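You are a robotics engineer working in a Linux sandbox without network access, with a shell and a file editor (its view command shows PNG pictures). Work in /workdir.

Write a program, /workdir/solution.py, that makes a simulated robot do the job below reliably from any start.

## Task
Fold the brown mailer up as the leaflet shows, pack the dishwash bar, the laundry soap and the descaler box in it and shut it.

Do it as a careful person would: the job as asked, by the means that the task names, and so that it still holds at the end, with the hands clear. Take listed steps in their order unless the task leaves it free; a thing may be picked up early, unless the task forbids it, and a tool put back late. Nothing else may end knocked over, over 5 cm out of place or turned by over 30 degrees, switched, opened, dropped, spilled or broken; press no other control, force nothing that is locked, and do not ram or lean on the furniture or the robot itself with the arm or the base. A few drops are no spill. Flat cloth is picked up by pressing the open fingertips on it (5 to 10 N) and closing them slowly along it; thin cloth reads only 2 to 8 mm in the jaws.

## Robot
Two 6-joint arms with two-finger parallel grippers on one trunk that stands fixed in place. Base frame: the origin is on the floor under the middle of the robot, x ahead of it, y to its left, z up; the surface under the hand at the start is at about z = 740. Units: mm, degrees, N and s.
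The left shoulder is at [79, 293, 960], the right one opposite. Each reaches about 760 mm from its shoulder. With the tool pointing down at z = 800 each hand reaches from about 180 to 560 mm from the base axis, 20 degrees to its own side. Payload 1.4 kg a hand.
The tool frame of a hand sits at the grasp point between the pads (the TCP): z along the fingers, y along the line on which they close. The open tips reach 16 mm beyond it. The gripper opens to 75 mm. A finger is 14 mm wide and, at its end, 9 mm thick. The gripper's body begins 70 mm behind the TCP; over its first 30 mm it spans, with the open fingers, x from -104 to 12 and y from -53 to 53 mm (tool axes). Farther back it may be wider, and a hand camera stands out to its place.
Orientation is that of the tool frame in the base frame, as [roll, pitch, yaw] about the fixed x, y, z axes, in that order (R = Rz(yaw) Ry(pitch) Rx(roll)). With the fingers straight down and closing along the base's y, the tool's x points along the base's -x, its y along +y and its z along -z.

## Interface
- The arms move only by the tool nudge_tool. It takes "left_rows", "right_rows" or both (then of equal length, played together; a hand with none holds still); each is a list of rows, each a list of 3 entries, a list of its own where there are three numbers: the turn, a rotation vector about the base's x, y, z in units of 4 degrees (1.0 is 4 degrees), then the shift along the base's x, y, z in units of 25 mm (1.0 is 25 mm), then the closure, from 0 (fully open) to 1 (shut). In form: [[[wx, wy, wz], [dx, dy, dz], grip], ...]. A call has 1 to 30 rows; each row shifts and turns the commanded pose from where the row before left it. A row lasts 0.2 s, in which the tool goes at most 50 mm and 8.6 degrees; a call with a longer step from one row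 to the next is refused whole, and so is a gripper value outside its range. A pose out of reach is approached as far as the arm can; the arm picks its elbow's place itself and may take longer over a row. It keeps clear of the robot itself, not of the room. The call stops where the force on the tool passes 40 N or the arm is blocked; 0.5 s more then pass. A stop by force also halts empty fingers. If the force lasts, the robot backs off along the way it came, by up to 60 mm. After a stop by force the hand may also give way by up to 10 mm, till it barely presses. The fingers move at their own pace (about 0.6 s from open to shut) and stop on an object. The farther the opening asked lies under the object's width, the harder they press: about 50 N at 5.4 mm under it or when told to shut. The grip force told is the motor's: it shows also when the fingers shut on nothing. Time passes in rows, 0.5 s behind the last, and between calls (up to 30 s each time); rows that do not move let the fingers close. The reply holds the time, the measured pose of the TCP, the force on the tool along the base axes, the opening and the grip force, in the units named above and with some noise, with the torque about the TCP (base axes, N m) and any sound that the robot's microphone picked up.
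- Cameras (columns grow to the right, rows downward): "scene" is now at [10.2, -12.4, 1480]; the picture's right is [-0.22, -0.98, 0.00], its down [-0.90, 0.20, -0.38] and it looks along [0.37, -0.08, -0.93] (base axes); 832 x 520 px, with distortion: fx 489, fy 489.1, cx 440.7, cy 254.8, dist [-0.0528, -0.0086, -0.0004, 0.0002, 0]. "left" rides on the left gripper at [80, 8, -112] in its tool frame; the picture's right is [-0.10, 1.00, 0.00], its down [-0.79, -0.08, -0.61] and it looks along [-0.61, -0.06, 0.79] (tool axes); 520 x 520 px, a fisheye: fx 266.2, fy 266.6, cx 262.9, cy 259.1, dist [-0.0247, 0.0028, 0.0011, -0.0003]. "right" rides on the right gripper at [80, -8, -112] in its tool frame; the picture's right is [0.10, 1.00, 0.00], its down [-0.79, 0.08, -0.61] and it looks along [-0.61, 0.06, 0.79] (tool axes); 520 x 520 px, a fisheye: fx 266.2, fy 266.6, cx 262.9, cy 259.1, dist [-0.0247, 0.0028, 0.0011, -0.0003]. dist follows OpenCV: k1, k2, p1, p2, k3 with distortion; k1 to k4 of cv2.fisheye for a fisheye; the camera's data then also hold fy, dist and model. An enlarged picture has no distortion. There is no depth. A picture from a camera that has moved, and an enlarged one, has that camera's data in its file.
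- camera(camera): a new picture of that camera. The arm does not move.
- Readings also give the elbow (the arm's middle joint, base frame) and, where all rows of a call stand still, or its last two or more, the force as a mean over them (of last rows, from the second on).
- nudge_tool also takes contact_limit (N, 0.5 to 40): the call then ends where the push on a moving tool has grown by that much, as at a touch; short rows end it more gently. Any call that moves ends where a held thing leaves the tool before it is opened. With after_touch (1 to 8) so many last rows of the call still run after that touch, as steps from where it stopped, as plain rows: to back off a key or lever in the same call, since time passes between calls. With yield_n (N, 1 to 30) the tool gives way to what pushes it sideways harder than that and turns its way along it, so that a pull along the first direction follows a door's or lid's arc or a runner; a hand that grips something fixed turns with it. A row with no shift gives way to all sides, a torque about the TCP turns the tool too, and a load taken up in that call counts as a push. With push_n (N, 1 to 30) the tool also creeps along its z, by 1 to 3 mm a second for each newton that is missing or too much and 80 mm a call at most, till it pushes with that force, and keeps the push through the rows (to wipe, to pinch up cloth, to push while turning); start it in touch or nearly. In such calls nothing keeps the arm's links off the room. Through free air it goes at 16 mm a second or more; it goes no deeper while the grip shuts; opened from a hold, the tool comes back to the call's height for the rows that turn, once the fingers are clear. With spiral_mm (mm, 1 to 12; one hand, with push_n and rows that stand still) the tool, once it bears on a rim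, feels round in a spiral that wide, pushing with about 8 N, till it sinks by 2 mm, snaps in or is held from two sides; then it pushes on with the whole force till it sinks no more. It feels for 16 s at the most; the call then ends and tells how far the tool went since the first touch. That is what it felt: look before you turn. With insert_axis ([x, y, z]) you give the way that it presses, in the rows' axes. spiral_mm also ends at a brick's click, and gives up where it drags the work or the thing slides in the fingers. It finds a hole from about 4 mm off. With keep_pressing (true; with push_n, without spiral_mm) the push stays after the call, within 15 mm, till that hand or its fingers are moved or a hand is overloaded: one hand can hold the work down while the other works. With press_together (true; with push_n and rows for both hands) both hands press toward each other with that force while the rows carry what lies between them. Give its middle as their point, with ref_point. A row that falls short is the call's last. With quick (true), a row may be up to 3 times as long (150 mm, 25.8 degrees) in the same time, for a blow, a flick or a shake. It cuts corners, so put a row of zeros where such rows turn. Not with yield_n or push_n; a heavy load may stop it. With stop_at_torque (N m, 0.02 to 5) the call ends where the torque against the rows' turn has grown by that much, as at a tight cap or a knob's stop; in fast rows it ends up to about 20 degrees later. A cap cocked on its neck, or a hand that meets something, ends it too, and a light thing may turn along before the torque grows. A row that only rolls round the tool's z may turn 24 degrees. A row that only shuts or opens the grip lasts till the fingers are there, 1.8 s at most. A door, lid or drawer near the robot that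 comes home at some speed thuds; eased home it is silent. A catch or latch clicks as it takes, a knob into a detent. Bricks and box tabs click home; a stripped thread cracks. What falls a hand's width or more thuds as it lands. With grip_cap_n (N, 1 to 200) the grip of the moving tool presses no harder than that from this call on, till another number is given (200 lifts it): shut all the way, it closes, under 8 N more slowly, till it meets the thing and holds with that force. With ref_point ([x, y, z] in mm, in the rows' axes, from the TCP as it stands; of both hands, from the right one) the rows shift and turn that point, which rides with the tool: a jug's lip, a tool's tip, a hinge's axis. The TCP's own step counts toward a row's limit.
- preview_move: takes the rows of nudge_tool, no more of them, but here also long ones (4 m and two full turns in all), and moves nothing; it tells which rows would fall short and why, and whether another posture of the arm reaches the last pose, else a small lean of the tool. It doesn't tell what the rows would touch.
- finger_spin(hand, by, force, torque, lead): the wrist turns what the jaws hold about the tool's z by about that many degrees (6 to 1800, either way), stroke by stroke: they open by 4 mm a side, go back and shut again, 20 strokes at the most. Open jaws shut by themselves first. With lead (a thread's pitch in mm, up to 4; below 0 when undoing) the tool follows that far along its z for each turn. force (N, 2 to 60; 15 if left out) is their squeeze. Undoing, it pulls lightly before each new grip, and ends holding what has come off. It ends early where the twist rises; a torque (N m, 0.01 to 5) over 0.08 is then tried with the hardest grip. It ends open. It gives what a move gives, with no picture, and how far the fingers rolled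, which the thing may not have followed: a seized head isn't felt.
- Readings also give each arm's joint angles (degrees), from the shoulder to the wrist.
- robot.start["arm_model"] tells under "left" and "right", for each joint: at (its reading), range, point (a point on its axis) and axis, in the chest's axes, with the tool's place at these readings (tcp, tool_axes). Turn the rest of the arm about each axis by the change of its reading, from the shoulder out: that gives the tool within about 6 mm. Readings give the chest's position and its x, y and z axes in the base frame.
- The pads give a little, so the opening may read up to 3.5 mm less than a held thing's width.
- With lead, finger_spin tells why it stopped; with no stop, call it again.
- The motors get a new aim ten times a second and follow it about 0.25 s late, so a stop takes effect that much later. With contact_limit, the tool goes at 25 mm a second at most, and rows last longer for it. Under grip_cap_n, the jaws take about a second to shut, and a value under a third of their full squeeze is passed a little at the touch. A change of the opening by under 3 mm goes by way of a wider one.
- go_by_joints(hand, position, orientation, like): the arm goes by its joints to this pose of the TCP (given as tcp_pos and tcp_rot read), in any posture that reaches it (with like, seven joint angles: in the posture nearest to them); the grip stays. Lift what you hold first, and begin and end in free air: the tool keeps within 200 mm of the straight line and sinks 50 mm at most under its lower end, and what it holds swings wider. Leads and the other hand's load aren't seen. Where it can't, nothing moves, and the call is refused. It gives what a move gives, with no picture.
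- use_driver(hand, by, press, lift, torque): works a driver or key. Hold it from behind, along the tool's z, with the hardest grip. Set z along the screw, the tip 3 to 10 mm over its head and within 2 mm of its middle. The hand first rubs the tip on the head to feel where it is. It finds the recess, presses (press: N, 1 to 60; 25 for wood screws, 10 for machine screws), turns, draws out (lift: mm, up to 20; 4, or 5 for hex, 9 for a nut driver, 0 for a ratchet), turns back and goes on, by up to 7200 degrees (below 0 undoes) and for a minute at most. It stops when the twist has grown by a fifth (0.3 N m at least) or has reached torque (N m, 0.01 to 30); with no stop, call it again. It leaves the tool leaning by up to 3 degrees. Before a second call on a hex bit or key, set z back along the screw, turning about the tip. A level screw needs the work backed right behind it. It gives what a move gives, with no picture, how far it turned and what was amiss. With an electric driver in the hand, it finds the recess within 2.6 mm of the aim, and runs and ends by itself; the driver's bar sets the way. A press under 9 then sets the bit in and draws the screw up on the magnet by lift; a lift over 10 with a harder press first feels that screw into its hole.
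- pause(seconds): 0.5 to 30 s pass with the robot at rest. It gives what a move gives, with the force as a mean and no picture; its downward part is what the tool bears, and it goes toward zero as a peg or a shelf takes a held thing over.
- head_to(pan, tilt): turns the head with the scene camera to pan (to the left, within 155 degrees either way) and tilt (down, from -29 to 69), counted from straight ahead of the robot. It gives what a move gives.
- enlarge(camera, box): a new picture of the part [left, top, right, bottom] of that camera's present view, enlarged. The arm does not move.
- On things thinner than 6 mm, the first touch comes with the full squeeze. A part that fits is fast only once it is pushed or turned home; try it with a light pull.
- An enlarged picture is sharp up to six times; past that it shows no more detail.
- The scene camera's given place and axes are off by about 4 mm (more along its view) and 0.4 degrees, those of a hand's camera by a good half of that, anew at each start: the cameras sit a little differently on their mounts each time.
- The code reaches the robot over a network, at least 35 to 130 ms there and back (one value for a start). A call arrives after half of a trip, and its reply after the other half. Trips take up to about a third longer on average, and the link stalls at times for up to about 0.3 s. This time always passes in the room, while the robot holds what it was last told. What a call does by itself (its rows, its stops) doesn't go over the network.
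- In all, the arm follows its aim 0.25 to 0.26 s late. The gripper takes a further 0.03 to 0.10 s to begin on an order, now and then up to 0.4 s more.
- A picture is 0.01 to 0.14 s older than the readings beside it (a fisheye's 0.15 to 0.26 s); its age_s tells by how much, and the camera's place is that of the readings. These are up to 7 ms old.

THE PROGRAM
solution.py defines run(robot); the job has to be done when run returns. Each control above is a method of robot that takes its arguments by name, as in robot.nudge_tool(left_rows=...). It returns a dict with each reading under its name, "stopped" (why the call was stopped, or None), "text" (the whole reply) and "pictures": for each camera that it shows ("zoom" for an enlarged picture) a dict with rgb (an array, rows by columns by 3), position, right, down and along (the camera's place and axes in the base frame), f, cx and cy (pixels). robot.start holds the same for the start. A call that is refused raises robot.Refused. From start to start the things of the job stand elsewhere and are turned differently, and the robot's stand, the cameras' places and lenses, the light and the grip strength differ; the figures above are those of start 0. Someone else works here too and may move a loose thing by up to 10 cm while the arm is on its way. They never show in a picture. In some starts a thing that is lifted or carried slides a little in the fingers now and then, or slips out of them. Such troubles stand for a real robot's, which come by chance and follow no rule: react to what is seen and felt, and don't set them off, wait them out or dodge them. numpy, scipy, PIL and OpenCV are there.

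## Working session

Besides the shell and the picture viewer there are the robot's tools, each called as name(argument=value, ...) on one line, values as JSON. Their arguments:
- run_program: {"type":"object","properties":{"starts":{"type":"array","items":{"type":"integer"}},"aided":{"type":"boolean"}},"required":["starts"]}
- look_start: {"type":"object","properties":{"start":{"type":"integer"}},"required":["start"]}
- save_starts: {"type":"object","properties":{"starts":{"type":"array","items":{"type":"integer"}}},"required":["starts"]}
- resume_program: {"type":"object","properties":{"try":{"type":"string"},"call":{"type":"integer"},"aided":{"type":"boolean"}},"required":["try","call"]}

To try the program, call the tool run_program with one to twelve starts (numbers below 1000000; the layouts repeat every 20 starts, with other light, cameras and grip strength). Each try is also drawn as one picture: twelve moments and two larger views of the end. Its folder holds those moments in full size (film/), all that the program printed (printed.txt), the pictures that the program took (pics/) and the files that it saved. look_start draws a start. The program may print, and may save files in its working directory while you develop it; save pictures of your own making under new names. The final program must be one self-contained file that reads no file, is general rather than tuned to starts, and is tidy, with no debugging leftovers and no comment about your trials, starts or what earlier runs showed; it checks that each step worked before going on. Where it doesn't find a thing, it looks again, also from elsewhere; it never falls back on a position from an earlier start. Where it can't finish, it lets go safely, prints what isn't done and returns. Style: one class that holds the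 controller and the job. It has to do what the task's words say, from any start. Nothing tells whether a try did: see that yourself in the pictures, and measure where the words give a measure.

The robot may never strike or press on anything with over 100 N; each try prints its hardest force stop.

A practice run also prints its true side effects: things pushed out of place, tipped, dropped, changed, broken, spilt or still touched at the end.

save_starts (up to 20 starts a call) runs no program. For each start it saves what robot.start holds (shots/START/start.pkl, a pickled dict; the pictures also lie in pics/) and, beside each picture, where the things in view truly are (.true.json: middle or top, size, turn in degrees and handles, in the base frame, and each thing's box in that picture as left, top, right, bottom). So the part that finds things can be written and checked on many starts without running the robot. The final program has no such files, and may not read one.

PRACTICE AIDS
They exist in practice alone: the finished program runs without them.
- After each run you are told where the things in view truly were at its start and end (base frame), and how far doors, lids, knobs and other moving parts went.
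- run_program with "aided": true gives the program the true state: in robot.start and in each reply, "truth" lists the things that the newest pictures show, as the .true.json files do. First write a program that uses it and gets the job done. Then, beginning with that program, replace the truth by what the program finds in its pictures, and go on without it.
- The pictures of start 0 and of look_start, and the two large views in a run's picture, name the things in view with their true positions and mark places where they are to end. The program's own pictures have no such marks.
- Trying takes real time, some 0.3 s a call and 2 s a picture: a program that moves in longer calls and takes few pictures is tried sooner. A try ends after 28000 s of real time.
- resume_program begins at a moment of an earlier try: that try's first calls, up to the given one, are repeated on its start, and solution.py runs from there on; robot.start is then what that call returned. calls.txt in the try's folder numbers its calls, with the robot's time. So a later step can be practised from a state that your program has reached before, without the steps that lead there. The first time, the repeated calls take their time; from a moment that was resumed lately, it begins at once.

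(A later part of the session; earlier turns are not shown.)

```bash
cd /workdir && ls && wc -l src/*.py && cat src/a_geom.py
```

```text
build.py
cal.py
cal2.py
coll.py
dev
dry.py
ed.py
final.py
kin.py
lg.py
mont.py
notes.py
pics
plan.py
runs
scan.py
shots
show.sh
solution.py
src
start0
t_find.py
tipcal.py
tmp
tools.py
tv.py
vis.py
   445 src/a_geom.py
   389 src/b_ctrl.py
   545 src/c_job.py
   320 src/d_pack.py
    87 src/dev.py
    70 src/e_main.py
  1856 total
"""Folds a roll-end mailer, packs three products in it and shuts it.

Lengths are in mm and angles in degrees. The mailer's frame has its origin on the table under
the middle of the floor panel, x to the right, y toward the lid and z up.
"""
import re
from collections import namedtuple
from contextlib import suppress
from functools import partial

import cv2
import numpy as np
from scipy.ndimage import map_coordinates
from scipy.optimize import least_squares
from scipy.spatial.transform import Rotation

HANDS = ("left", "right")
SIDE = {"left": -1, "right": 1}
OTHER = {"left": "right", "right": "left"}
TABLE_Z = 740.0
CREASING_PLACE = (315.0, -58.0)              # x and yaw of the blank while its wings and back wall are folded
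WORK_PLACE = (368.0, -98.0)                  # x and yaw at which the hands reach the front wall and the sides
PACKING_PLACE = (352.0, -88.0, -112.0)       # x, y and yaw of the box while it is packed and shut
TIP = np.array([0.0, 0.0, 16.0])             # end of the fingers in the tool frame
TIP_CORNER = np.array([6.5, 0.0, 14.0])      # the corner of it that the hand's camera sees
JOINTS = [0, 1, 3, 4, 5, 6]                  # the entries of a joint reading that move
STIFFNESS = np.array([340, 400, 400, 14, 14, 13.0])   # of the joints, N m / rad
UP = np.array([0.0, 0.0, 1.0])
SLOTS = (56, -64)                            # how far right and left a product is lowered into the box
FINGER_ROOM = 13.0                           # the gap that a finger needs between two products

# A product's size, the colour channel that rules its pack, and by how much that exceeds red, green and blue.
Pack = namedtuple("Pack", "length width thickness channel ratios")
PRODUCTS = {"dishwash bar": Pack(75, 48, 17, 1, (1.2, 1, 1.55)),
            "laundry soap": Pack(80, 45, 17, 2, (1.75, 1.15, 1)),
            "descaler box": Pack(70, 50, 17, 0, (1, 1.9, 1.9))}

# A point on a hand's way. Without a grip the fingers keep theirs; the force is what the tips exert.
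Way = namedtuple("Way", "tips axes grip force", defaults=(None, None))


def turn(axis, degrees):
    """Rotation matrix about an axis."""
    x, y, z = np.asarray(axis, float) / np.linalg.norm(axis)
    k = np.array([[0, -z, y], [z, 0, -x], [-y, x, 0]])
    a = np.radians(degrees)
    return np.eye(3) + np.sin(a) * k + (1 - np.cos(a)) * k @ k


def turn_vector(matrix):
    """Rotation vector of a matrix, in degrees."""
    return Rotation.from_matrix(matrix).as_rotvec(degrees=True)


def angle_between(a, b):
    """How far two sets of axes are turned from each other."""
    return np.linalg.norm(turn_vector(a @ b.T))


def turn_by(vector):
    return Rotation.from_rotvec(vector, degrees=True).as_matrix()


def heading(degrees):
    a = np.radians(degrees)
    return np.array([np.cos(a), np.sin(a), 0.0])


def attitude(spin=0.0, lean=0.0, toward=90.0):
    """Tool axes: fingers down, the camera toward -y turned by spin, the tips leading by lean."""
    return turn(heading(toward - 90), lean) @ turn(UP, spin + 90) @ np.diag([-1.0, 1, -1])


def pad_way(point, axes, facing, opening, force=None):
    """The Way that puts the tip of the pad that faces a direction at a point."""
    across = axes[:, 1] * np.sign(axes[:, 1] @ facing)
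    return Way(point + across * opening / 2, axes, 1 - opening / 75, force)


def swing(out, up, degrees):
    """The direction of a flap that is folded so far from out toward up, and that of its motion."""
    cos, sin, _ = heading(degrees)
    return cos * out + sin * up, cos * up - sin * out


def blank_panels():
    """The die cut: name -> (parent, point on the crease, outward direction, outline)."""
    corner = [(70 + 22 * np.cos(a), 292.5 + 22 * np.sin(a)) for a in np.linspace(0, np.pi / 2, 5)]
    panels = {
        "floor": (None, None, None, [(-108.2, -66.5), (108.2, -66.5), (108.2, 66.5), (-108.2, 66.5)]),
        "front": ("floor", (0, -66.5), (0, -1),
                  [(-105, -66.5), (-105, -128.8), (-11, -128.8), (-7.8, -121), (0, -117.8),
                   (7.8, -121), (11, -128.8), (105, -128.8), (105, -66.5)]),
        "back": ("floor", (0, 66.5), (0, 1), [(-105, 66.5), (105, 66.5), (105, 129.5), (-105, 129.5)]),
        "lid": ("back", (0, 129.5), (0, 1), [(-97, 129.5), (97, 129.5), (97, 258.5), (-97, 258.5)]),
        "tuck": ("lid", (0, 258.5), (0, 1),
                 [(92, 258.5)] + corner + [(-x, y) for x, y in corner[::-1]] + [(-92, 258.5)]),
    }
    ear = [(105, 69.5), (163, 69.5), (167, 73), (167, 110.5), (142, 123.5), (105, 127)]
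    wing = [(97, 250), (150, 232), (150, 185), (141, 169), (132, 156), (123, 145), (115, 138),
            (107, 133.5), (97, 131)]
    inner = [(177.8, 63.5), (238.5, 60.5), (238.5, 48), (241.5, 47), (241.5, 22), (238.5, 21)]
    for hand, s in SIDE.items():
        for name, parent, crease, outline in (
                ("back ear", "back", 105, ear),
                ("front ear", "front", 105, [(x, -y) for x, y in ear]),
                ("wing", "lid", 97, wing),
                ("outer", "floor", 108.2, [(108.2, -67.5), (171.3, -67.5), (171.3, 67.5), (108.2, 67.5)]),
                ("top", f"{hand} outer", 171.3, [(171.3, -63.5), (177.8, -63.5), (177.8, 63.5), (171.3, 63.5)]),
                ("inner", f"{hand} top", 177.8, inner + [(x, -y) for x, y in inner[::-1]])):
            panels[f"{hand} {name}"] = (parent, (s * crease, 0), (s, 0), [(s * x, y) for x, y in outline])
    return panels


def rim_of(outline, step=5.0):
    """An outline as a fine polygon, with sample points on it and their anticlockwise tangents."""
    a = np.c_[np.array(outline, float), np.zeros(len(outline))]
    b = np.roll(a, -1, 0)
    sense = np.sign(np.cross(a, b)[:, 2].sum())
    polygon, points, tangents = [], [], []
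    for p, q in zip(a, b):
        length = np.linalg.norm(q - p)
        n = max(1, round(length / step))
        polygon += [p + (q - p) * k / n for k in range(n)]
        if length > 7:
            points += [p + (q - p) * (k + 0.5) / n for k in range(n)]
            tangents += [sense * (q - p) / length] * n
    return np.array(polygon), np.array(points).reshape(-1, 3), np.array(tangents).reshape(-1, 3)


PANELS = blank_panels()
RIMS = {name: rim_of(panel[3]) for name, panel in PANELS.items()}
DIE = np.full((700, 700), -1.0)              # the number of the panel at each mm of the flat die cut
for number, (rim, _, _) in enumerate(RIMS.values()):
    cv2.fillPoly(DIE, [np.round(rim[:, :2] + 350).astype(np.int32)], number)


def panel_at(points):
    u, v = np.clip(np.nan_to_num(points[:, :2]) + 350.5, 0, 699).astype(int).T
    return DIE[v, u]


def panel_frames(angles):
    """For each panel, the turn and shift from the flat die cut into the mailer's frame."""
    frames = {"floor": (np.eye(3), 1.5 * UP)}
    for name, (parent, crease, out, _) in list(PANELS.items())[1:]:
        fold = turn([out[1], -out[0], 0], angles.get(name, 0.0))
        crease = np.array([*crease, 0.0])
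        axes, origin = frames[parent]
        frames[name] = (axes @ fold, origin + axes @ (crease - fold @ crease))
    return frames


def hinge(name, at, angles):
    """A point on a panel's crease, that far along it, the panel's direction when flat, and its inside."""
    parent, crease, out, _ = PANELS[name]
    axes, origin = panel_frames(angles)[parent]
    return axes @ (np.array([*crease, 0.0]) + at * np.abs([out[1], out[0], 0])) + origin, axes @ [*out, 0], axes[:, 2]


def hangs_on(name, ancestor):
    return name is not None and (name == ancestor or hangs_on(PANELS[name][0], ancestor))


def project(view, points):
    """Pixels of points that are given in the base frame."""
    x, y, z = np.moveaxis((np.asarray(points) - view["position"]) @ view["axes"], -1, 0)
    k = view.get("dist")
    if view.get("model") == "fisheye":
        r = np.hypot(x, y) + 1e-9
        a = np.arctan2(r, z)
        scale = a * (1 + k[0] * a**2 + k[1] * a**4 + k[2] * a**6 + k[3] * a**8) / r
        x, y = x * scale, y * scale
    else:
        x, y = x / z, y / z
        if k is not None:
            r2 = np.minimum(x * x + y * y, 2.0)
            scale = 1 + k[0] * r2 + k[1] * r2**2 + k[4] * r2**3
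            x, y = (x * scale + 2 * k[2] * x * y + k[3] * (r2 + 2 * x * x),
                    y * scale + k[2] * (r2 + 2 * y * y) + 2 * k[3] * x * y)
    return np.stack([view["cx"] + view["f"] * x, view["cy"] + view.get("fy", view["f"]) * y], -1)


def rays(view, pixels):
    """Unit directions in the base frame through these pixels."""
    pixels = np.asarray(pixels, float).reshape(-1, 1, 2)
    matrix = np.array([[view["f"], 0, view["cx"]], [0, view.get("fy", view["f"]), view["cy"]], [0, 0, 1]])
    undistort = cv2.fisheye.undistortPoints if view.get("model") == "fisheye" else cv2.undistortPoints
    xy = undistort(pixels, matrix, np.array(view.get("dist", np.zeros(5)), float))[:, 0]
    d = np.c_[xy, np.ones(len(xy))] @ view["axes"].T
    return d / np.linalg.norm(d, axis=1)[:, None]


def sample(image, pixels):
    return map_coordinates(image, [pixels[..., 1], pixels[..., 0]], order=1, mode="nearest")


def as_view(picture):
    """A picture with its camera's axes as a matrix and the maps in which edges are looked for."""
    view = {k: v for k, v in picture.items() if v is not None}
    view["position"] = np.array(picture["position"], float)
    view["axes"] = Rotation.from_matrix(
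        np.array([picture["right"], picture["down"], picture["along"]], float).T).as_matrix()
    smooth = cv2.GaussianBlur(np.asarray(picture["rgb"], np.float32), (0, 0), 0.7) + 4
    view["light"] = smooth.mean(2)
    view["brown"] = np.log(smooth[..., 0] / smooth[..., 2])
    view["red"] = np.log(smooth[..., 0] / smooth[..., 1])
    view["busy"] = cv2.GaussianBlur(np.hypot(*np.gradient(np.log(view["light"]))), (0, 0), 1.2)
    shade = view["light"] / np.percentile(view["light"], 80)
    view["black"] = 1.0 * ((shade < 0.3) & (view["brown"] < 0.5))
    view["grey"] = 1.0 * ((shade < 0.62) & (view["brown"] < 0.17))
    return view


def card_behind(frames, eye, points):
    """How far behind each point, seen from the eye, the nearest card lies; all in the mailer's frame."""
    nearest = np.full(len(points), np.inf)
    for number, (axes, origin) in enumerate(frames.values()):
        start, ray = (eye - origin) @ axes, (points - eye) @ axes
        share = -start[2] / np.where(np.abs(ray[:, 2]) > 1e-6, ray[:, 2], 1e-6)
        hit = (share > 0) & (panel_at(start + share[:, None] * ray) == number)
        nearest[hit] = np.minimum(nearest, share)[hit]
    return (nearest - 1) * np.linalg.norm(points - eye, axis=1)


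def enclosed(name, angles):
    """Whether a panel has gone out of sight, inside a rolled wall or the shut box."""
    if name.endswith("ear"):
        return angles.get(f"{name.split()[0]} inner", 0) > 80
    return name.endswith(("wing", "tuck")) and angles.get("lid", 0) > 82


def visible_edges(view, pose, angles):
    """Points on the edges of the mailer that this view would show.

    Gives their places in the base frame, their outward normals in the picture, their panels, and
    which of them lie on the mailer's outline rather than before more card.
    """
    frames, eye = panel_frames(angles), (view["position"] - pose[1]) @ pose[0]
    parts = []
    for name, (axes, origin) in frames.items():
        if enclosed(name, angles):
            continue
        parent, crease, out, _ = PANELS[name]
        _, rim, along = RIMS[name]
        folded = (np.abs((rim[:, :2] - crease) @ out) < 0.1) & (abs(angles.get(name, 0)) > 40) if parent else False
        parts.append((rim @ axes.T + origin, along @ axes.T, np.tile(axes[:, 2], (len(rim), 1)),
                      [name] * len(rim), np.broadcast_to(folded, len(rim))))
    points, tangents, normals, names, folded = map(np.concatenate, zip(*parts))
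    distance = np.linalg.norm(points - eye, axis=1)[:, None]
    out = np.cross(tangents, points - eye) / distance
    slant = np.linalg.norm(out, axis=1)[:, None] + 1e-9
    out *= np.sign((out * np.cross(tangents, normals)).sum(1))[:, None] / slant
    outer = points + 1.5 * normals * np.sign((out * normals).sum(1))[:, None]
    behind = np.min([card_behind(frames, eye, outer + out * pixels * distance / view["f"]) for pixels in (3, 6)], 0)
    free = np.isinf(behind)
    shown = (free | (behind > 14) | folded) & (card_behind(frames, eye, points) > -5) & (slant[:, 0] > 0.3)
    points = np.where(free[:, None], outer, points) @ pose[0].T + pose[1]
    pixels = project(view, points)
    along = project(view, points + tangents @ pose[0].T) - pixels
    across = np.c_[along[:, 1], -along[:, 0]] / (np.linalg.norm(along, axis=1)[:, None] + 1e-9)
    across *= np.sign(((project(view, points + out @ pose[0].T) - pixels) * across).sum(1))[:, None]
    shown &= ((pixels > 8) & (pixels < np.array(view["light"].shape[::-1]) - 9)).all(1)
    return points[shown], across[shown], names[shown], free[shown]


def inner_edges(view, pixels, normals, reach):
    """How far along each normal an edge with card on both sides lies, and whether one does within reach."""
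    steps = np.arange(-reach - 5, reach + 5.1, 0.5)
    line = pixels[:, None] + normals[:, None] * steps[None, :, None]
    along = np.c_[normals[:, 1], -normals[:, 0]][:, None]
    busy = sum(sample(view["busy"], line + shift * along) for shift in (-2.5, 0, 2.5)) / 3
    card = sample(view["brown"], line) > 0.7 * np.median(sample(view["brown"], pixels))
    at = np.arange(10, len(steps) - 10)
    ridge = busy[:, at] - np.maximum(busy[:, at - 8], busy[:, at + 8])
    peak = busy[:, at] >= np.maximum(busy[:, at - 1], busy[:, at + 1])
    ridge = np.where(card[:, at - 10] & card[:, at + 10] & peak, ridge, 0)
    best = (np.minimum(ridge, 0.05) * (1 - 0.3 * np.abs(steps[at]) / reach)).argmax(1)
    return steps[at[best]], ridge[np.arange(len(line)), best] > 0.014


def card_edges(view, pixels, normals, reach):
    """How far along each normal the card ends, and whether it does so within reach."""
    steps = np.arange(-reach - 4, reach + 4.1, 0.5)
    line = pixels[:, None] + normals[:, None] * steps[None, :, None]
    brown, red, light, black = (sample(view[key], line) for key in ("brown", "red", "light", "black"))
    total = np.c_[np.zeros(len(line)), np.cumsum(brown, 1)]
    at = np.arange(8, len(steps) - 8)
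    drop = (total[:, at] - total[:, at - 6] - total[:, at + 7] + total[:, at + 1]) / 6
    plain = (light[:, at + 6] > 0.4 * light[:, at - 6]) & (black[:, at - 6] + black[:, at + 6] < 0.5)
    drop = np.where(plain & (brown[:, at + 6] > -0.15) & (red[:, at - 6] < 0.8 * brown[:, at - 6]), drop, 0)
    best = (np.minimum(drop, 0.5) * (1 - 0.3 * np.abs(steps[at]) / reach)).argmax(1)
    row, column = np.arange(len(line))[:, None], at[best][:, None]
    inside = brown[row, column - np.arange(5, 8)].mean(1, keepdims=True)
    outside = brown[row, column + np.arange(5, 8)].mean(1, keepdims=True)
    share = np.clip((brown[row, column + np.arange(-4, 5)] - outside) / np.maximum(inside - outside, 0.05), 0, 1)
    least = np.clip(0.24 * inside[:, 0], 0.075, 0.13)
    return steps[at[best]] + (share.sum(1) - 4.5) / 2, drop[row[:, 0], best] > least


def fit_outline(view, pose, angles, pivot, spread, loose, reaches):
    """Fits the mailer's outline to a view.

    The unknowns are a shift and a turn about the pivot, with the prior covariance spread, and
    the creases in loose (name -> standard deviation).
    """
    prior = np.diag(np.r_[np.zeros(6), [1 / s**2 for s in loose.values()]])
    prior[:6, :6] = np.linalg.inv(spread)
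    x = np.zeros(len(prior))
    fit = {"found": 0, "share": 0.0}
    for reach in reaches:
        rotation = turn_by(x[3:6])
        now = (rotation @ pose[0], rotation @ (pose[1] - pivot) + pivot + x[:3])
        bent = {**angles, **{name: angles.get(name, 0) + a for name, a in zip(loose, x[6:])}}
        points, normals, names, free = visible_edges(view, now, bent)
        pixels = project(view, points)
        lit = sum(sample(view[key], pixels + off * normals)
                  for key, off in (("black", 4), ("black", -4), ("grey", -4))) < 0.5
        if lit.sum() < 12:
            return {"found": 0, "share": 0.0}
        offset, seen = np.where(free, card_edges(view, pixels, normals, reach),
                                inner_edges(view, pixels, normals, reach))
        tolerance = np.where(free, 1, 1.7)
        slope = np.stack([((project(view, points + 0.1 * e) - pixels) * normals).sum(1) * 10 for e in np.eye(3)], 1)
        columns = [slope, np.radians(np.cross(points - pivot - x[:3], slope))]
        frames = panel_frames(bent)
        for name in loose:
            _, crease, out, _ = PANELS[name]
            axes, origin = now[0] @ frames[name][0], now[0] @ frames[name][1] + now[1]
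            sweep = np.cross(axes @ [out[1], -out[0], 0], points - origin - axes @ [*crease, 0])
            moved = np.isin(names, [n for n in PANELS if hangs_on(n, name)])
            columns.append(np.radians((sweep * slope).sum(1) * moved)[:, None])
        jacobian, step = np.hstack(columns), np.zeros(len(x))
        for k in range(1, 7):
            miss = jacobian @ step - offset
            weight = 0.25 * seen / tolerance**2 / (1 + (miss / np.maximum(0.8 * tolerance, reach * 0.62**k))**2)**2
            information = jacobian.T @ (jacobian * weight[:, None]) + prior
            step -= np.linalg.solve(information, jacobian.T @ (weight * miss) + prior @ (x + step))
        x += step
        good = (seen > 0) & (np.abs(jacobian @ step - offset) < 1.5 * tolerance)
        fit = {"pose": now, "angles": bent, "change": x[:6], "spread": np.linalg.inv(information)[:6, :6],
               "found": int(good.sum()), "share": np.average(good, weights=lit * np.where(free, 1, 0.25))}
    return fit


def search_outline(view, pose, angles, span, twist):
    """The place on the table, within span and twist of a pose, that suits a view best."""
    points, normals, _, free = visible_edges(view, pose, angles)
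    points, normals = points[free], normals[free]
    rim = (points - pose[1]) @ pose[0]
    ahead = rays(view, project(view, points) + 8 * normals) - rays(view, project(view, points))
    ahead = ahead / np.linalg.norm(ahead, axis=1)[:, None] @ pose[0]
    keep = slice(None, None, max(1, len(rim) // 120))
    rim, ahead = rim[keep], ahead[keep]
    usable = (view["light"] > 0.3 * np.percentile(view["light"], 80)) & (view["brown"] > 0) & (view["red"] < 0.6)
    brown = cv2.GaussianBlur(np.clip(view["brown"], 0, 1.2), (0, 0), 1.5)
    size = np.array(brown.shape[::-1])

    def at(image, places):
        u, v = np.moveaxis(np.clip(np.round(project(view, places)).astype(int), 0, size - 1), -1, 0)
        return image[v, u]

    best = pose
    for step, margin in ((16, 14), (5, 6)):
        grid = np.arange(-span, span + 1, step)
        shifts = np.array([(x, y, 0) for x in grid for y in grid])[:, None] + best[1]
        trials = []
        for angle in np.arange(-twist, twist + 0.1, step / 4):
            axes = turn(UP, angle) @ best[0]
            inside, outside = (shifts + (rim + s * margin * ahead) @ axes.T for s in (-1, 1))
            drop = np.clip(at(brown, inside) - at(brown, outside), -0.25, 0.25)
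            score = (drop * (at(usable, inside) & at(usable, outside))).mean(1)
            trials.append((score.max(), axes, shifts[score.argmax(), 0]))
        best = max(trials, key=lambda trial: trial[0])[1:]
        span, twist = 15, 5
    return best


def fingertip_pixel(view, place, direction):
    """The pixel of the dark fingertip that is expected at a place, or None."""
    centre = project(view, place)
    along = project(view, place + direction) - centre
    along /= np.linalg.norm(along)
    across = np.array([-along[1], along[0]])
    scale = view["f"] / np.linalg.norm(place - view["position"])
    steps = np.arange(-10, 10, 0.1) * scale
    patch = sample(np.asarray(view["rgb"], np.float32).max(2),
                   centre + steps[:, None, None] * along + steps[None, :, None] * across)
    dark, bright = np.percentile(patch[:15], 8), np.median(patch[-40:])
    count, labels = cv2.connectedComponents((patch < (dark + bright) / 2).astype(np.uint8))
    if count < 2 or bright < 1.8 * dark or not labels[0].any():
        return None
    finger = labels == np.bincount(labels[0][labels[0] > 0]).argmax()
    end = np.flatnonzero(finger.sum(1) >= 6).max()
    columns = np.nonzero(finger[max(end - 10, 0):end + 1])[1]
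    if end > len(steps) - 10 or np.ptp(columns) > 45:
        return None
    return centre + steps[end] * along + steps[columns].mean() * across


def fit_block(eye, outline, size, start):
    """Fits the silhouette of an upright block to an outline on a level plane.

    Start holds guesses for its middle, whose height is kept, and its heading. Gives both, and the mean miss.
    """
    compass = np.array([heading(degrees) for degrees in range(0, 360, 15)]).T
    corners = (np.indices((2, 2, 2)).reshape(3, -1).T - 0.5) * size

    def miss(x):
        sight = corners @ turn(UP, x[2]).T + [x[0], x[1], start[2]] - eye
        silhouette = eye + sight * (outline[0, 2] - eye[2]) / sight[:, 2:]
        return (silhouette @ compass).max(0) - (outline @ compass).max(0)

    fit = least_squares(miss, [start[0], start[1], start[3]], xtol=1e-3, ftol=1e-3)
    return np.array([*fit.x[:2], start[2]]), fit.x[2], np.sqrt(np.mean(fit.fun**2))


def find_product(view, name, centre, span):
    """A product's middle and the heading of its long side, looked for within span of a place.

    It may lie flat or, after a fall, stand on its long edge.
    """
    length, width, thickness, channel, ratios = PRODUCTS[name]
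    steps, height = np.arange(-span, span + 1.0), TABLE_Z + 12
    x, y = np.meshgrid(centre[0] + steps, centre[1] + steps)
    plane = np.stack([x, y, np.full_like(x, height)], -1)
    pixels = project(view, plane).astype(np.float32)
    top = cv2.remap(np.asarray(view["rgb"]), pixels[..., 0], pixels[..., 1], cv2.INTER_LINEAR)
    top = cv2.GaussianBlur(top.astype(np.float32), (0, 0), 1.0) + 4
    mask = (top[..., [channel]] >= top * ratios).all(2).astype(np.uint8)
    mask = cv2.morphologyEx(mask, cv2.MORPH_OPEN, np.ones((3, 3)))
    mask = cv2.morphologyEx(mask, cv2.MORPH_CLOSE, cv2.getStructuringElement(cv2.MORPH_ELLIPSE, (27, 27)))
    fits = []
    for contour in cv2.findContours(mask, cv2.RETR_EXTERNAL, cv2.CHAIN_APPROX_SIMPLE)[0]:
        _, (a, b), angle = cv2.minAreaRect(contour)
        if max(a, b) < 50 or cv2.contourArea(cv2.convexHull(contour)) < 0.75 * a * b:
            continue
        outline = plane[contour[:, 0, 1], contour[:, 0, 0]]
        for size, middle, strictness in (((length, width, thickness), height, 1),
                                         ((length, thickness, width), TABLE_Z + width / 2, 2.5)):
            start = (*outline[:, :2].mean(0), middle, angle + 90 * (a < b))
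            place, turned, miss = fit_block(view["position"], outline, size, start)
            fits.append((strictness * miss, place, turned))
    miss, *best = min(fits, key=lambda fit: fit[0], default=(np.inf,))
    return tuple(best) if miss < 7 else None
```

```bash
cd /workdir && cat src/d_pack.py
```

```text
    # Packing

    def local(self, place):
        """A point of the base frame in the mailer's frame."""
        axes, origin = self.mailer_pose()
        return axes.T @ (place - origin)

    def seek_products(self):
        """Finds the products with the scene camera, if need be from several sides and with the left hand's.

        Gives the names of those that do not show.
        """
        self.park(*HANDS)
        missing = list(PRODUCTS)

        def seek(camera):
            view = self.view_of(camera)
            for name in missing[:]:
                found = find_product(view, name, (450, 50), 420)
                if found:
                    self.products[name] = found
                    missing.remove(name)

        seek("scene")
        for pan, tilt in ((25, 56), (5, 66), (-35, 56)):
            if missing:
                self.reading = self.robot.head_to(pan=pan, tilt=tilt)
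                seek("scene")
                self.reading = self.robot.head_to(pan=-8, tilt=60)
        for x in (0, -150, -300):
            if missing:
                place = np.array([x, -20, 160.0])
                self.travel("left", place, self.leaning("left", [place], attitude()), 0.0, 160)
                seek("left")
        return missing

    def in_box(self, name):
        """Whether a product was in the box when it was last seen."""
        return name in self.products and (np.abs(self.local(self.products[name][0])[:2]) < [85, 50]).all()

    def product_hold(self, name):
        """How to take a product: the tips' place, the tool's axes, its lean along the product and across it."""
        place, angle = self.products[name]
        tips = self.local(place) * [1, 1, 0] + 7.5 * UP
        off_robot = turn(self.mailer_pose()[0][1], np.interp(place[0], [230, 260], [12, 0]))
        holds = []
        for spin in angle - self.state[20] + np.array([-90, 90]):
            for lean in (18, 28, 38):
                axes = off_robot @ attitude(spin, lean, spin + 90)
                toward_shelf = (self.mailer_pose()[0] @ axes[:, 0])[1] > 0.3
                if toward_shelf and lean > 18:      # the camera would dip to the height of what stands there
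                    continue
                try:
                    extra = self.lean_for("left", [(tips, axes), (tips + 45 * UP, axes)], heading(spin))
                except RuntimeError:
                    continue
                tilt, detour = angle_between(extra, np.eye(3)), angle_between(axes, self.where("left")[1])
                cost = tilt + lean / 4 + 6 * (toward_shelf and place[1] > 230) + 7 * (detour > 150)
                holds.append((cost, extra @ axes, lean, tilt))
        if not holds:
            raise RuntimeError(f"the {name} is out of reach")
        return (tips, *min(holds, key=lambda hold: hold[0])[1:])

    def gaps(self, name):
        """The direction across a product, and the room for a finger behind it and ahead of it."""
        place, angle = self.products[name]
        across, steps = heading(angle + 90), np.arange(61.0)
        room = np.full(2, steps[-1])
        for other in set(self.products) - {name}:
            middle, turned = self.products[other]
            for side, sense in enumerate((-1, 1)):
                lane = (place - middle + np.outer(sense * (steps + PRODUCTS[name].width / 2), across)
                        + np.outer([-18, 0, 18], heading(angle))[:, None])
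                taken = (np.abs(lane @ turn(UP, turned))[..., :2] < np.array(PRODUCTS[other][:2]) / 2).all(2).any(0)
                room[side] = np.min(steps[taken], initial=room[side])
        return self.mailer_pose()[0].T @ across, room

    def shift_needed(self, name):
        """How a product has to be slid before it can be grasped: off its neighbour, or nearer."""
        tips, _, _, tilt = self.product_hold(name)
        across, (behind, ahead) = self.gaps(name)
        if min(behind, ahead) < 18:
            return across * np.clip((ahead - behind) / 2, -20, 20)
        if tilt > 11:
            sense = np.sign(across @ self.from_shoulder("left", tips))
            return -sense * across * np.clip((behind if sense > 0 else ahead) - 20, 0, 50)
        return np.zeros(3)

    def slide_product(self, name, shift):
        """Slides a product under the shut fingertips, pressing so lightly that its tray stays."""
        tips, axes, _, _ = self.product_hold(name)
        top = tips + 13 * UP
        self.go("left", (top + 30 * UP, axes, 1.0), (top + 12 * UP, axes), step=25)
        top[2] = self.touch_down("left", top, axes, 9)
        force = 2 * shift / np.linalg.norm(shift) - 5 * UP
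        self.go("left", Way(top, axes, force=-5 * UP), Way(top + shift, axes, force=force), step=10); self.note('slid', 'left')
        self.go("left", self.where("left"), (top + shift + 35 * UP, axes), step=25)
        self.products[name] = (self.products[name][0] + self.mailer_pose()[0] @ shift, self.products[name][1])

    def take_product(self, name):
        """Picks a product up across its width."""
        self.frame, misses = {}, 0
        for _ in range(8):
            tips, axes, lean, tilt = self.product_hold(name)
            over = tips + (45 + tilt) * UP
            self.travel("left", over, self.leaning("left", [over], axes), 0.0,
                        130 if np.linalg.norm(self.where("left")[0] - tips) > 130 else 45)
            before, view = self.products[name][0], self.view_of("left")
            found = {other: find_product(view, other, place, 150) for other, (place, _) in self.products.items()}
            self.products.update({other: seen for other, seen in found.items() if seen}); self.note('seen %s %d %s' % (found[name], tilt, self.gaps(name)[1]), 'left')
            if found[name] is None:
                if name in self.seek_products():
                    break
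                continue
            if np.linalg.norm(found[name][0] - before) > 20 or angle_between(axes, self.product_hold(name)[1]) > 30:
                continue
            shift = self.shift_needed(name)
            if np.linalg.norm(shift) > 4:
                self.slide_product(name, shift)
                continue
            if self.close_on(name):
                return
            misses += 1
            if misses > 2:
                break
        raise RuntimeError(f"the {name} could not be taken")

    def close_on(self, name):
        """Lowers the fingers on both sides of a product and lifts it; False if it does not come along."""
        tips, axes, lean, _ = self.product_hold(name)
        across, room = self.gaps(name)
        play = np.clip((room - 10) / 2, 3, 10)
        tips, grip = tips + across * (play[1] - play[0]) / 2, 1 - (PRODUCTS[name].width + play.sum()) / 75
        self.follow("left", [Way(tips + 22 * UP, axes, grip)], near=3)
        tips[:2] = self.aimed("left")[:2]
        tips[2] += 33 * abs(axes[2, 1])
        self.go("left", (tips + 4 * UP, axes), step=12)
        height = self.touch_down("left", tips - 4 * UP, axes, 8)
        if height < tips[2] + 7:
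            tips[2] = height + 2.5 - 10 * abs(axes[2, 1])
            self.go("left", (tips, axes))
            self.go("left", (tips, axes, 1.0), grip_cap_n=30); self.note('took', 'left')
            self.go("left", (tips + 40 * UP, axes), step=20)
            if self.holds(name):
                self.carried = (name, lean)
                return True
            self.go("left", (tips + 20 * UP, axes), (tips + 20 * UP, axes, grip), grip_cap_n=200)
        self.go("left", (tips + 45 * UP, axes))
        return False

    def holds(self, name):
        return abs(self.reading["left_gripper_width"] - PRODUCTS[name].width) < 6

    def free_slot(self, name):
        """The place across the box, as far right as may be, that leaves a finger room beside the other products."""
        slots = np.arange(SLOTS[0], SLOTS[1] - 1, -1.0)
        room = np.full(len(slots), FINGER_ROOM)
        for other in filter(self.in_box, set(PRODUCTS) - {name}):
            place, angle = self.products[other]
            span = np.abs(heading(angle - self.state[20])[:2]) @ PRODUCTS[other][:2]
            room = np.minimum(room, np.abs(slots - self.local(place)[0]) - (span + PRODUCTS[name].width) / 2)
        return slots[room.argmax()]

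    def lay_in(self):
        """Lays the carried product in the box, the hand leaning away from the nearer side wall."""
        name, lean = self.carried
        x = self.free_slot(name)
        axes = turn([0, 1, 0], -x / 6) @ attitude(0, lean)
        spot = np.array([x, -3, 6 + abs(x) / 16])
        self.travel("left", spot + 95 * UP, axes, None, 110)
        self.look("left", slack=40); self.note('over', 'left')
        if not self.holds(name):      # it has slipped out, and is looked for anew
            self.release(); self.note('! slipped', 'left')
            return
        self.follow("left", [Way(spot + 62 * UP, axes)], near=2.5)
        spot[:2] = self.aimed("left")[:2]
        self.go("left", (spot + 14 * UP, axes), step=18)
        spot[2] = self.touch_down("left", spot + 4 * UP, axes, 18) + 1.5
        self.go("left", (spot, axes), (spot + [max(0, -58 - x), 0, 0], axes), step=12); self.note('down', 'left')
        self.release()

    def release(self):
        self.go("left", (*self.where("left"), 1 - (PRODUCTS[self.carried[0]].width + 5) / 75), grip_cap_n=200)
        self.carried = None
        self.rise("left", 110)

    def put_back(self):
        """Sets the carried product down where it was taken from."""
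        tips, axes, _, _ = self.product_hold(self.carried[0])
        self.travel("left", tips + 20 * UP, axes, None, 130)
        self.touch_down("left", tips + 4 * UP, axes, 18)
        self.release()

    def awkwardness(self, name):
        """Whether a product lies far out, and whether it lies close beside another."""
        return self.product_hold(name)[3] > 11, self.gaps(name)[1].min() < 18

    def pack(self):
        """Lays the loose products in the box, those that are easy to get at first, until all are seen in it."""
        for _ in range(8):
            if not self.carried:
                missing = self.seek_products(); self.note('lie ' + ' '.join(I([*self.local(p)[:2], (a - self.state[20]) % 180]) for p, a in self.products.values()))
                loose = [name for name in PRODUCTS if not self.in_box(name)]
                if not loose:
                    return
                shown = [name for name in loose if name not in missing]
                if not shown:
                    raise RuntimeError(f"the {loose[0]} is not found")
                self.take_product(min(shown, key=self.awkwardness))
            self.lay_in()
        raise RuntimeError("the products do not stay in the box")

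    # Shutting

    def hold_front_wall(self, x, lean=20):
        """Grasps the front wall with the left hand; gives the tips' place and the tool's axes."""
        def place(angle):
            return hinge("front", x, {})[0] + 44 * swing(np.array([0, -1, 0]), UP, angle)[0]

        axes = self.leaning("left", [place(80), place(80) + 60 * UP], attitude(-90, lean, 0))
        self.travel("left", place(80) + 55 * UP, axes, 0.4)
        self.look("left", loose={"front": 6})
        axes = turn([1, 0, 0], 90 - self.angles["front"]) @ axes
        return self.grasp("left", place(self.angles["front"]), axes, "front wall"), axes

    def raise_lid(self):
        """Swings the lid up and forward with a finger under its right edge."""
        self.go("left", Way(*self.hold_front_wall(-30), None, -8 * UP))
        axes = attitude(0, 50, 180)

        def way(angle, x=76, force=2.0):
            root, out, up = hinge("lid", x, self.angles)
            direction, onward = swing(out, up, angle)
            return Way(root + 95 * direction - 9 * onward, axes, 1.0, force * onward)

        first = self.angles["lid"] - 20
        self.travel("right", way(first, 150).tips + 60 * UP, axes, 1.0, 150)
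        self.look("right", loose={"lid": 8})
        self.go("right", way(first, 150, 0), way(first, 76, 0), step=25); self.note('under', 'right')
        self.go("right", *map(way, np.linspace(first, 14, 8)[1:]), step=25); self.note('lid', 'right')
        self.reading = self.robot.pause(seconds=5)
        self.go("right", way(-10, 76, 0), way(-30, 76, 0), way(-30, 150, 0), step=25); self.note('rest', 'right')
        self.let_go("left")
        self.angles["lid"] = -3.0

    def on_tuck(self, lid, tuck, x, depth, outside=0.0):
        """A point that far from the tuck's crease and outside it, and the tuck's axes, at these angles."""
        axes, origin = panel_frames({**self.angles, "lid": lid, "tuck": tuck})["tuck"]
        return origin + axes @ [x, 258.5 + depth, -outside], axes

    def bend_tuck(self):
        """Grasps the upright tuck and tilts it well past square, while the left hand holds the box."""
        def way(lid, tuck, grip=None, depth=32, push=0.0):
            tips, axes = self.on_tuck(lid, tuck, 64, depth)
            tool = axes @ turn([1, 0, 0], -90) @ attitude(90, -9, 0)
            return Way(tips, tool, grip, push * swing(heading(90), UP, -lid)[0])

        self.go("left", Way(*self.hold_front_wall(-62, 45), None, np.array([0, -2, -8])))
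        self.travel("right", *way(self.angles["lid"], 12, 0.3, 70)[:3], 258)
        self.look("right", loose={"lid": 6, "tuck": 6})
        self.grasp("right", *way(self.angles["lid"], 5)[:2], "tuck")
        for lid, tuck in ((-8, 25), (-14, 50), (-22, 75), (-30, 100), (-40, 120)):
            self.go("right", way(lid, tuck, push=3), step=20); self.note('bend', 'right')
        self.reading = self.robot.pause(seconds=4)
        self.go("right", way(-25, 100), way(-10, 80), way(2, 68), step=20); self.note('bent', 'right')
        self.go("right", way(2, 68, 0.6), way(-5, 64, 0.6, 85), way(0, 30, 0.6, 90)); self.note('left', 'right')
        self.park("right")
        self.let_go("left")
        self.angles.update({"lid": -10.0, "tuck": 66.0})

    def tuck_in(self):
        """Steers the tuck, and with it the lid, behind the front wall with the nearer finger."""
        tool = turn([0, 1, 0], -20) @ attitude(-90, 24, 90)

        def way(lid, tuck, outside=1.5, force=0.0):
            point, axes = self.on_tuck(lid, tuck, 0, 35, outside)
            return pad_way(point, tool, heading(90), 55, force * axes[:, 2])

        lid, tuck = self.angles["lid"], self.angles["tuck"]
        tool = self.lean_for("left", [way(lid, tuck, 30), way(66, 106)], np.array([1, 0, 0])) @ tool
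        self.travel("left", *way(lid, tuck, 30)[:3], 250)
        self.look("left", loose={"lid": 6, "tuck": 6})
        lid, tuck = self.angles["lid"], self.angles["tuck"]
        self.go("left", way(lid, tuck, 12), way(lid, tuck), step=15); self.note('on', 'left')
        shares = np.linspace(0.1, 1, 10)
        ways = [way(lid + share * (48 - lid), tuck + share**0.5 * (86 - tuck), force=1.5) for share in shares]
        self.follow("left", ways, 2, 15, 4, (0, 1, 1))
        stop, axes = np.array([0, 72, 0.0]), turn([0, 1, 0], 28) @ attitude(90, 17, 270)
        self.travel("right", stop + [0, 16, 80], axes, 1.0, 150)
        self.go("right", (stop + [0, 14, 14], axes), (stop + 12 * UP, axes), step=25)
        stop[2] = self.touch_down("right", stop, axes)
        self.go("right", Way(stop, axes, None, np.array([0, -4, -12])), step=12); self.note('stop', 'right')
        ways = [way(lid, tuck, force=3)
                for lid, tuck in ((51, 95), (55, 103), (60, 109), (65, 111), (70, 109), (75, 105))]
        self.follow("left", ways, 1, 10, 2.5, (0, 1, 1))

    def shut_lid(self):
        """Puts the tuck in and, before that can spring out, presses the lid home with the farther finger."""
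        def way(lid, above=2.0, force=0.0):
            axes, origin = panel_frames({**self.angles, "lid": lid})["lid"]
            tool = turn([0, 1, 0], -20) @ attitude(-90, np.interp(lid, [77, 91], [22, 8]), 90)
            push = force * (axes[:, 2] - 0.3 * heading(90))
            return pad_way(origin + axes @ [0, 210, -above], tool, heading(-90), 75, push)

        if self.angles["lid"] < 69:
            self.tuck_in()
        else:
            self.travel("left", *way(self.angles["lid"], 20)[:3], 150)
            self.look("left")
        self.go("left", way(77, 2, 6), way(81, 2, 6), step=10); self.note('shut', 'left')
        tips, axes = self.where("right")
        if tips[2] < 50:
            self.go("right", (tips - 130 * axes[:, 2], axes), ([190, 90, 165], axes))
        for lid, force in ((88, 6), (94, 8), (95, 13)):
            self.go("left", way(lid, 2, force), step=10); self.note('shut', 'left')
        self.press("left", 15, 6, np.array([0, -0.3, -1]))
        self.reading = self.robot.pause(seconds=10); self.note('shut', 'left')
        self.rise("left", 110); self.note('free', 'left')
        self.angles.update({"lid": 94.0, "tuck": 86.0})
```

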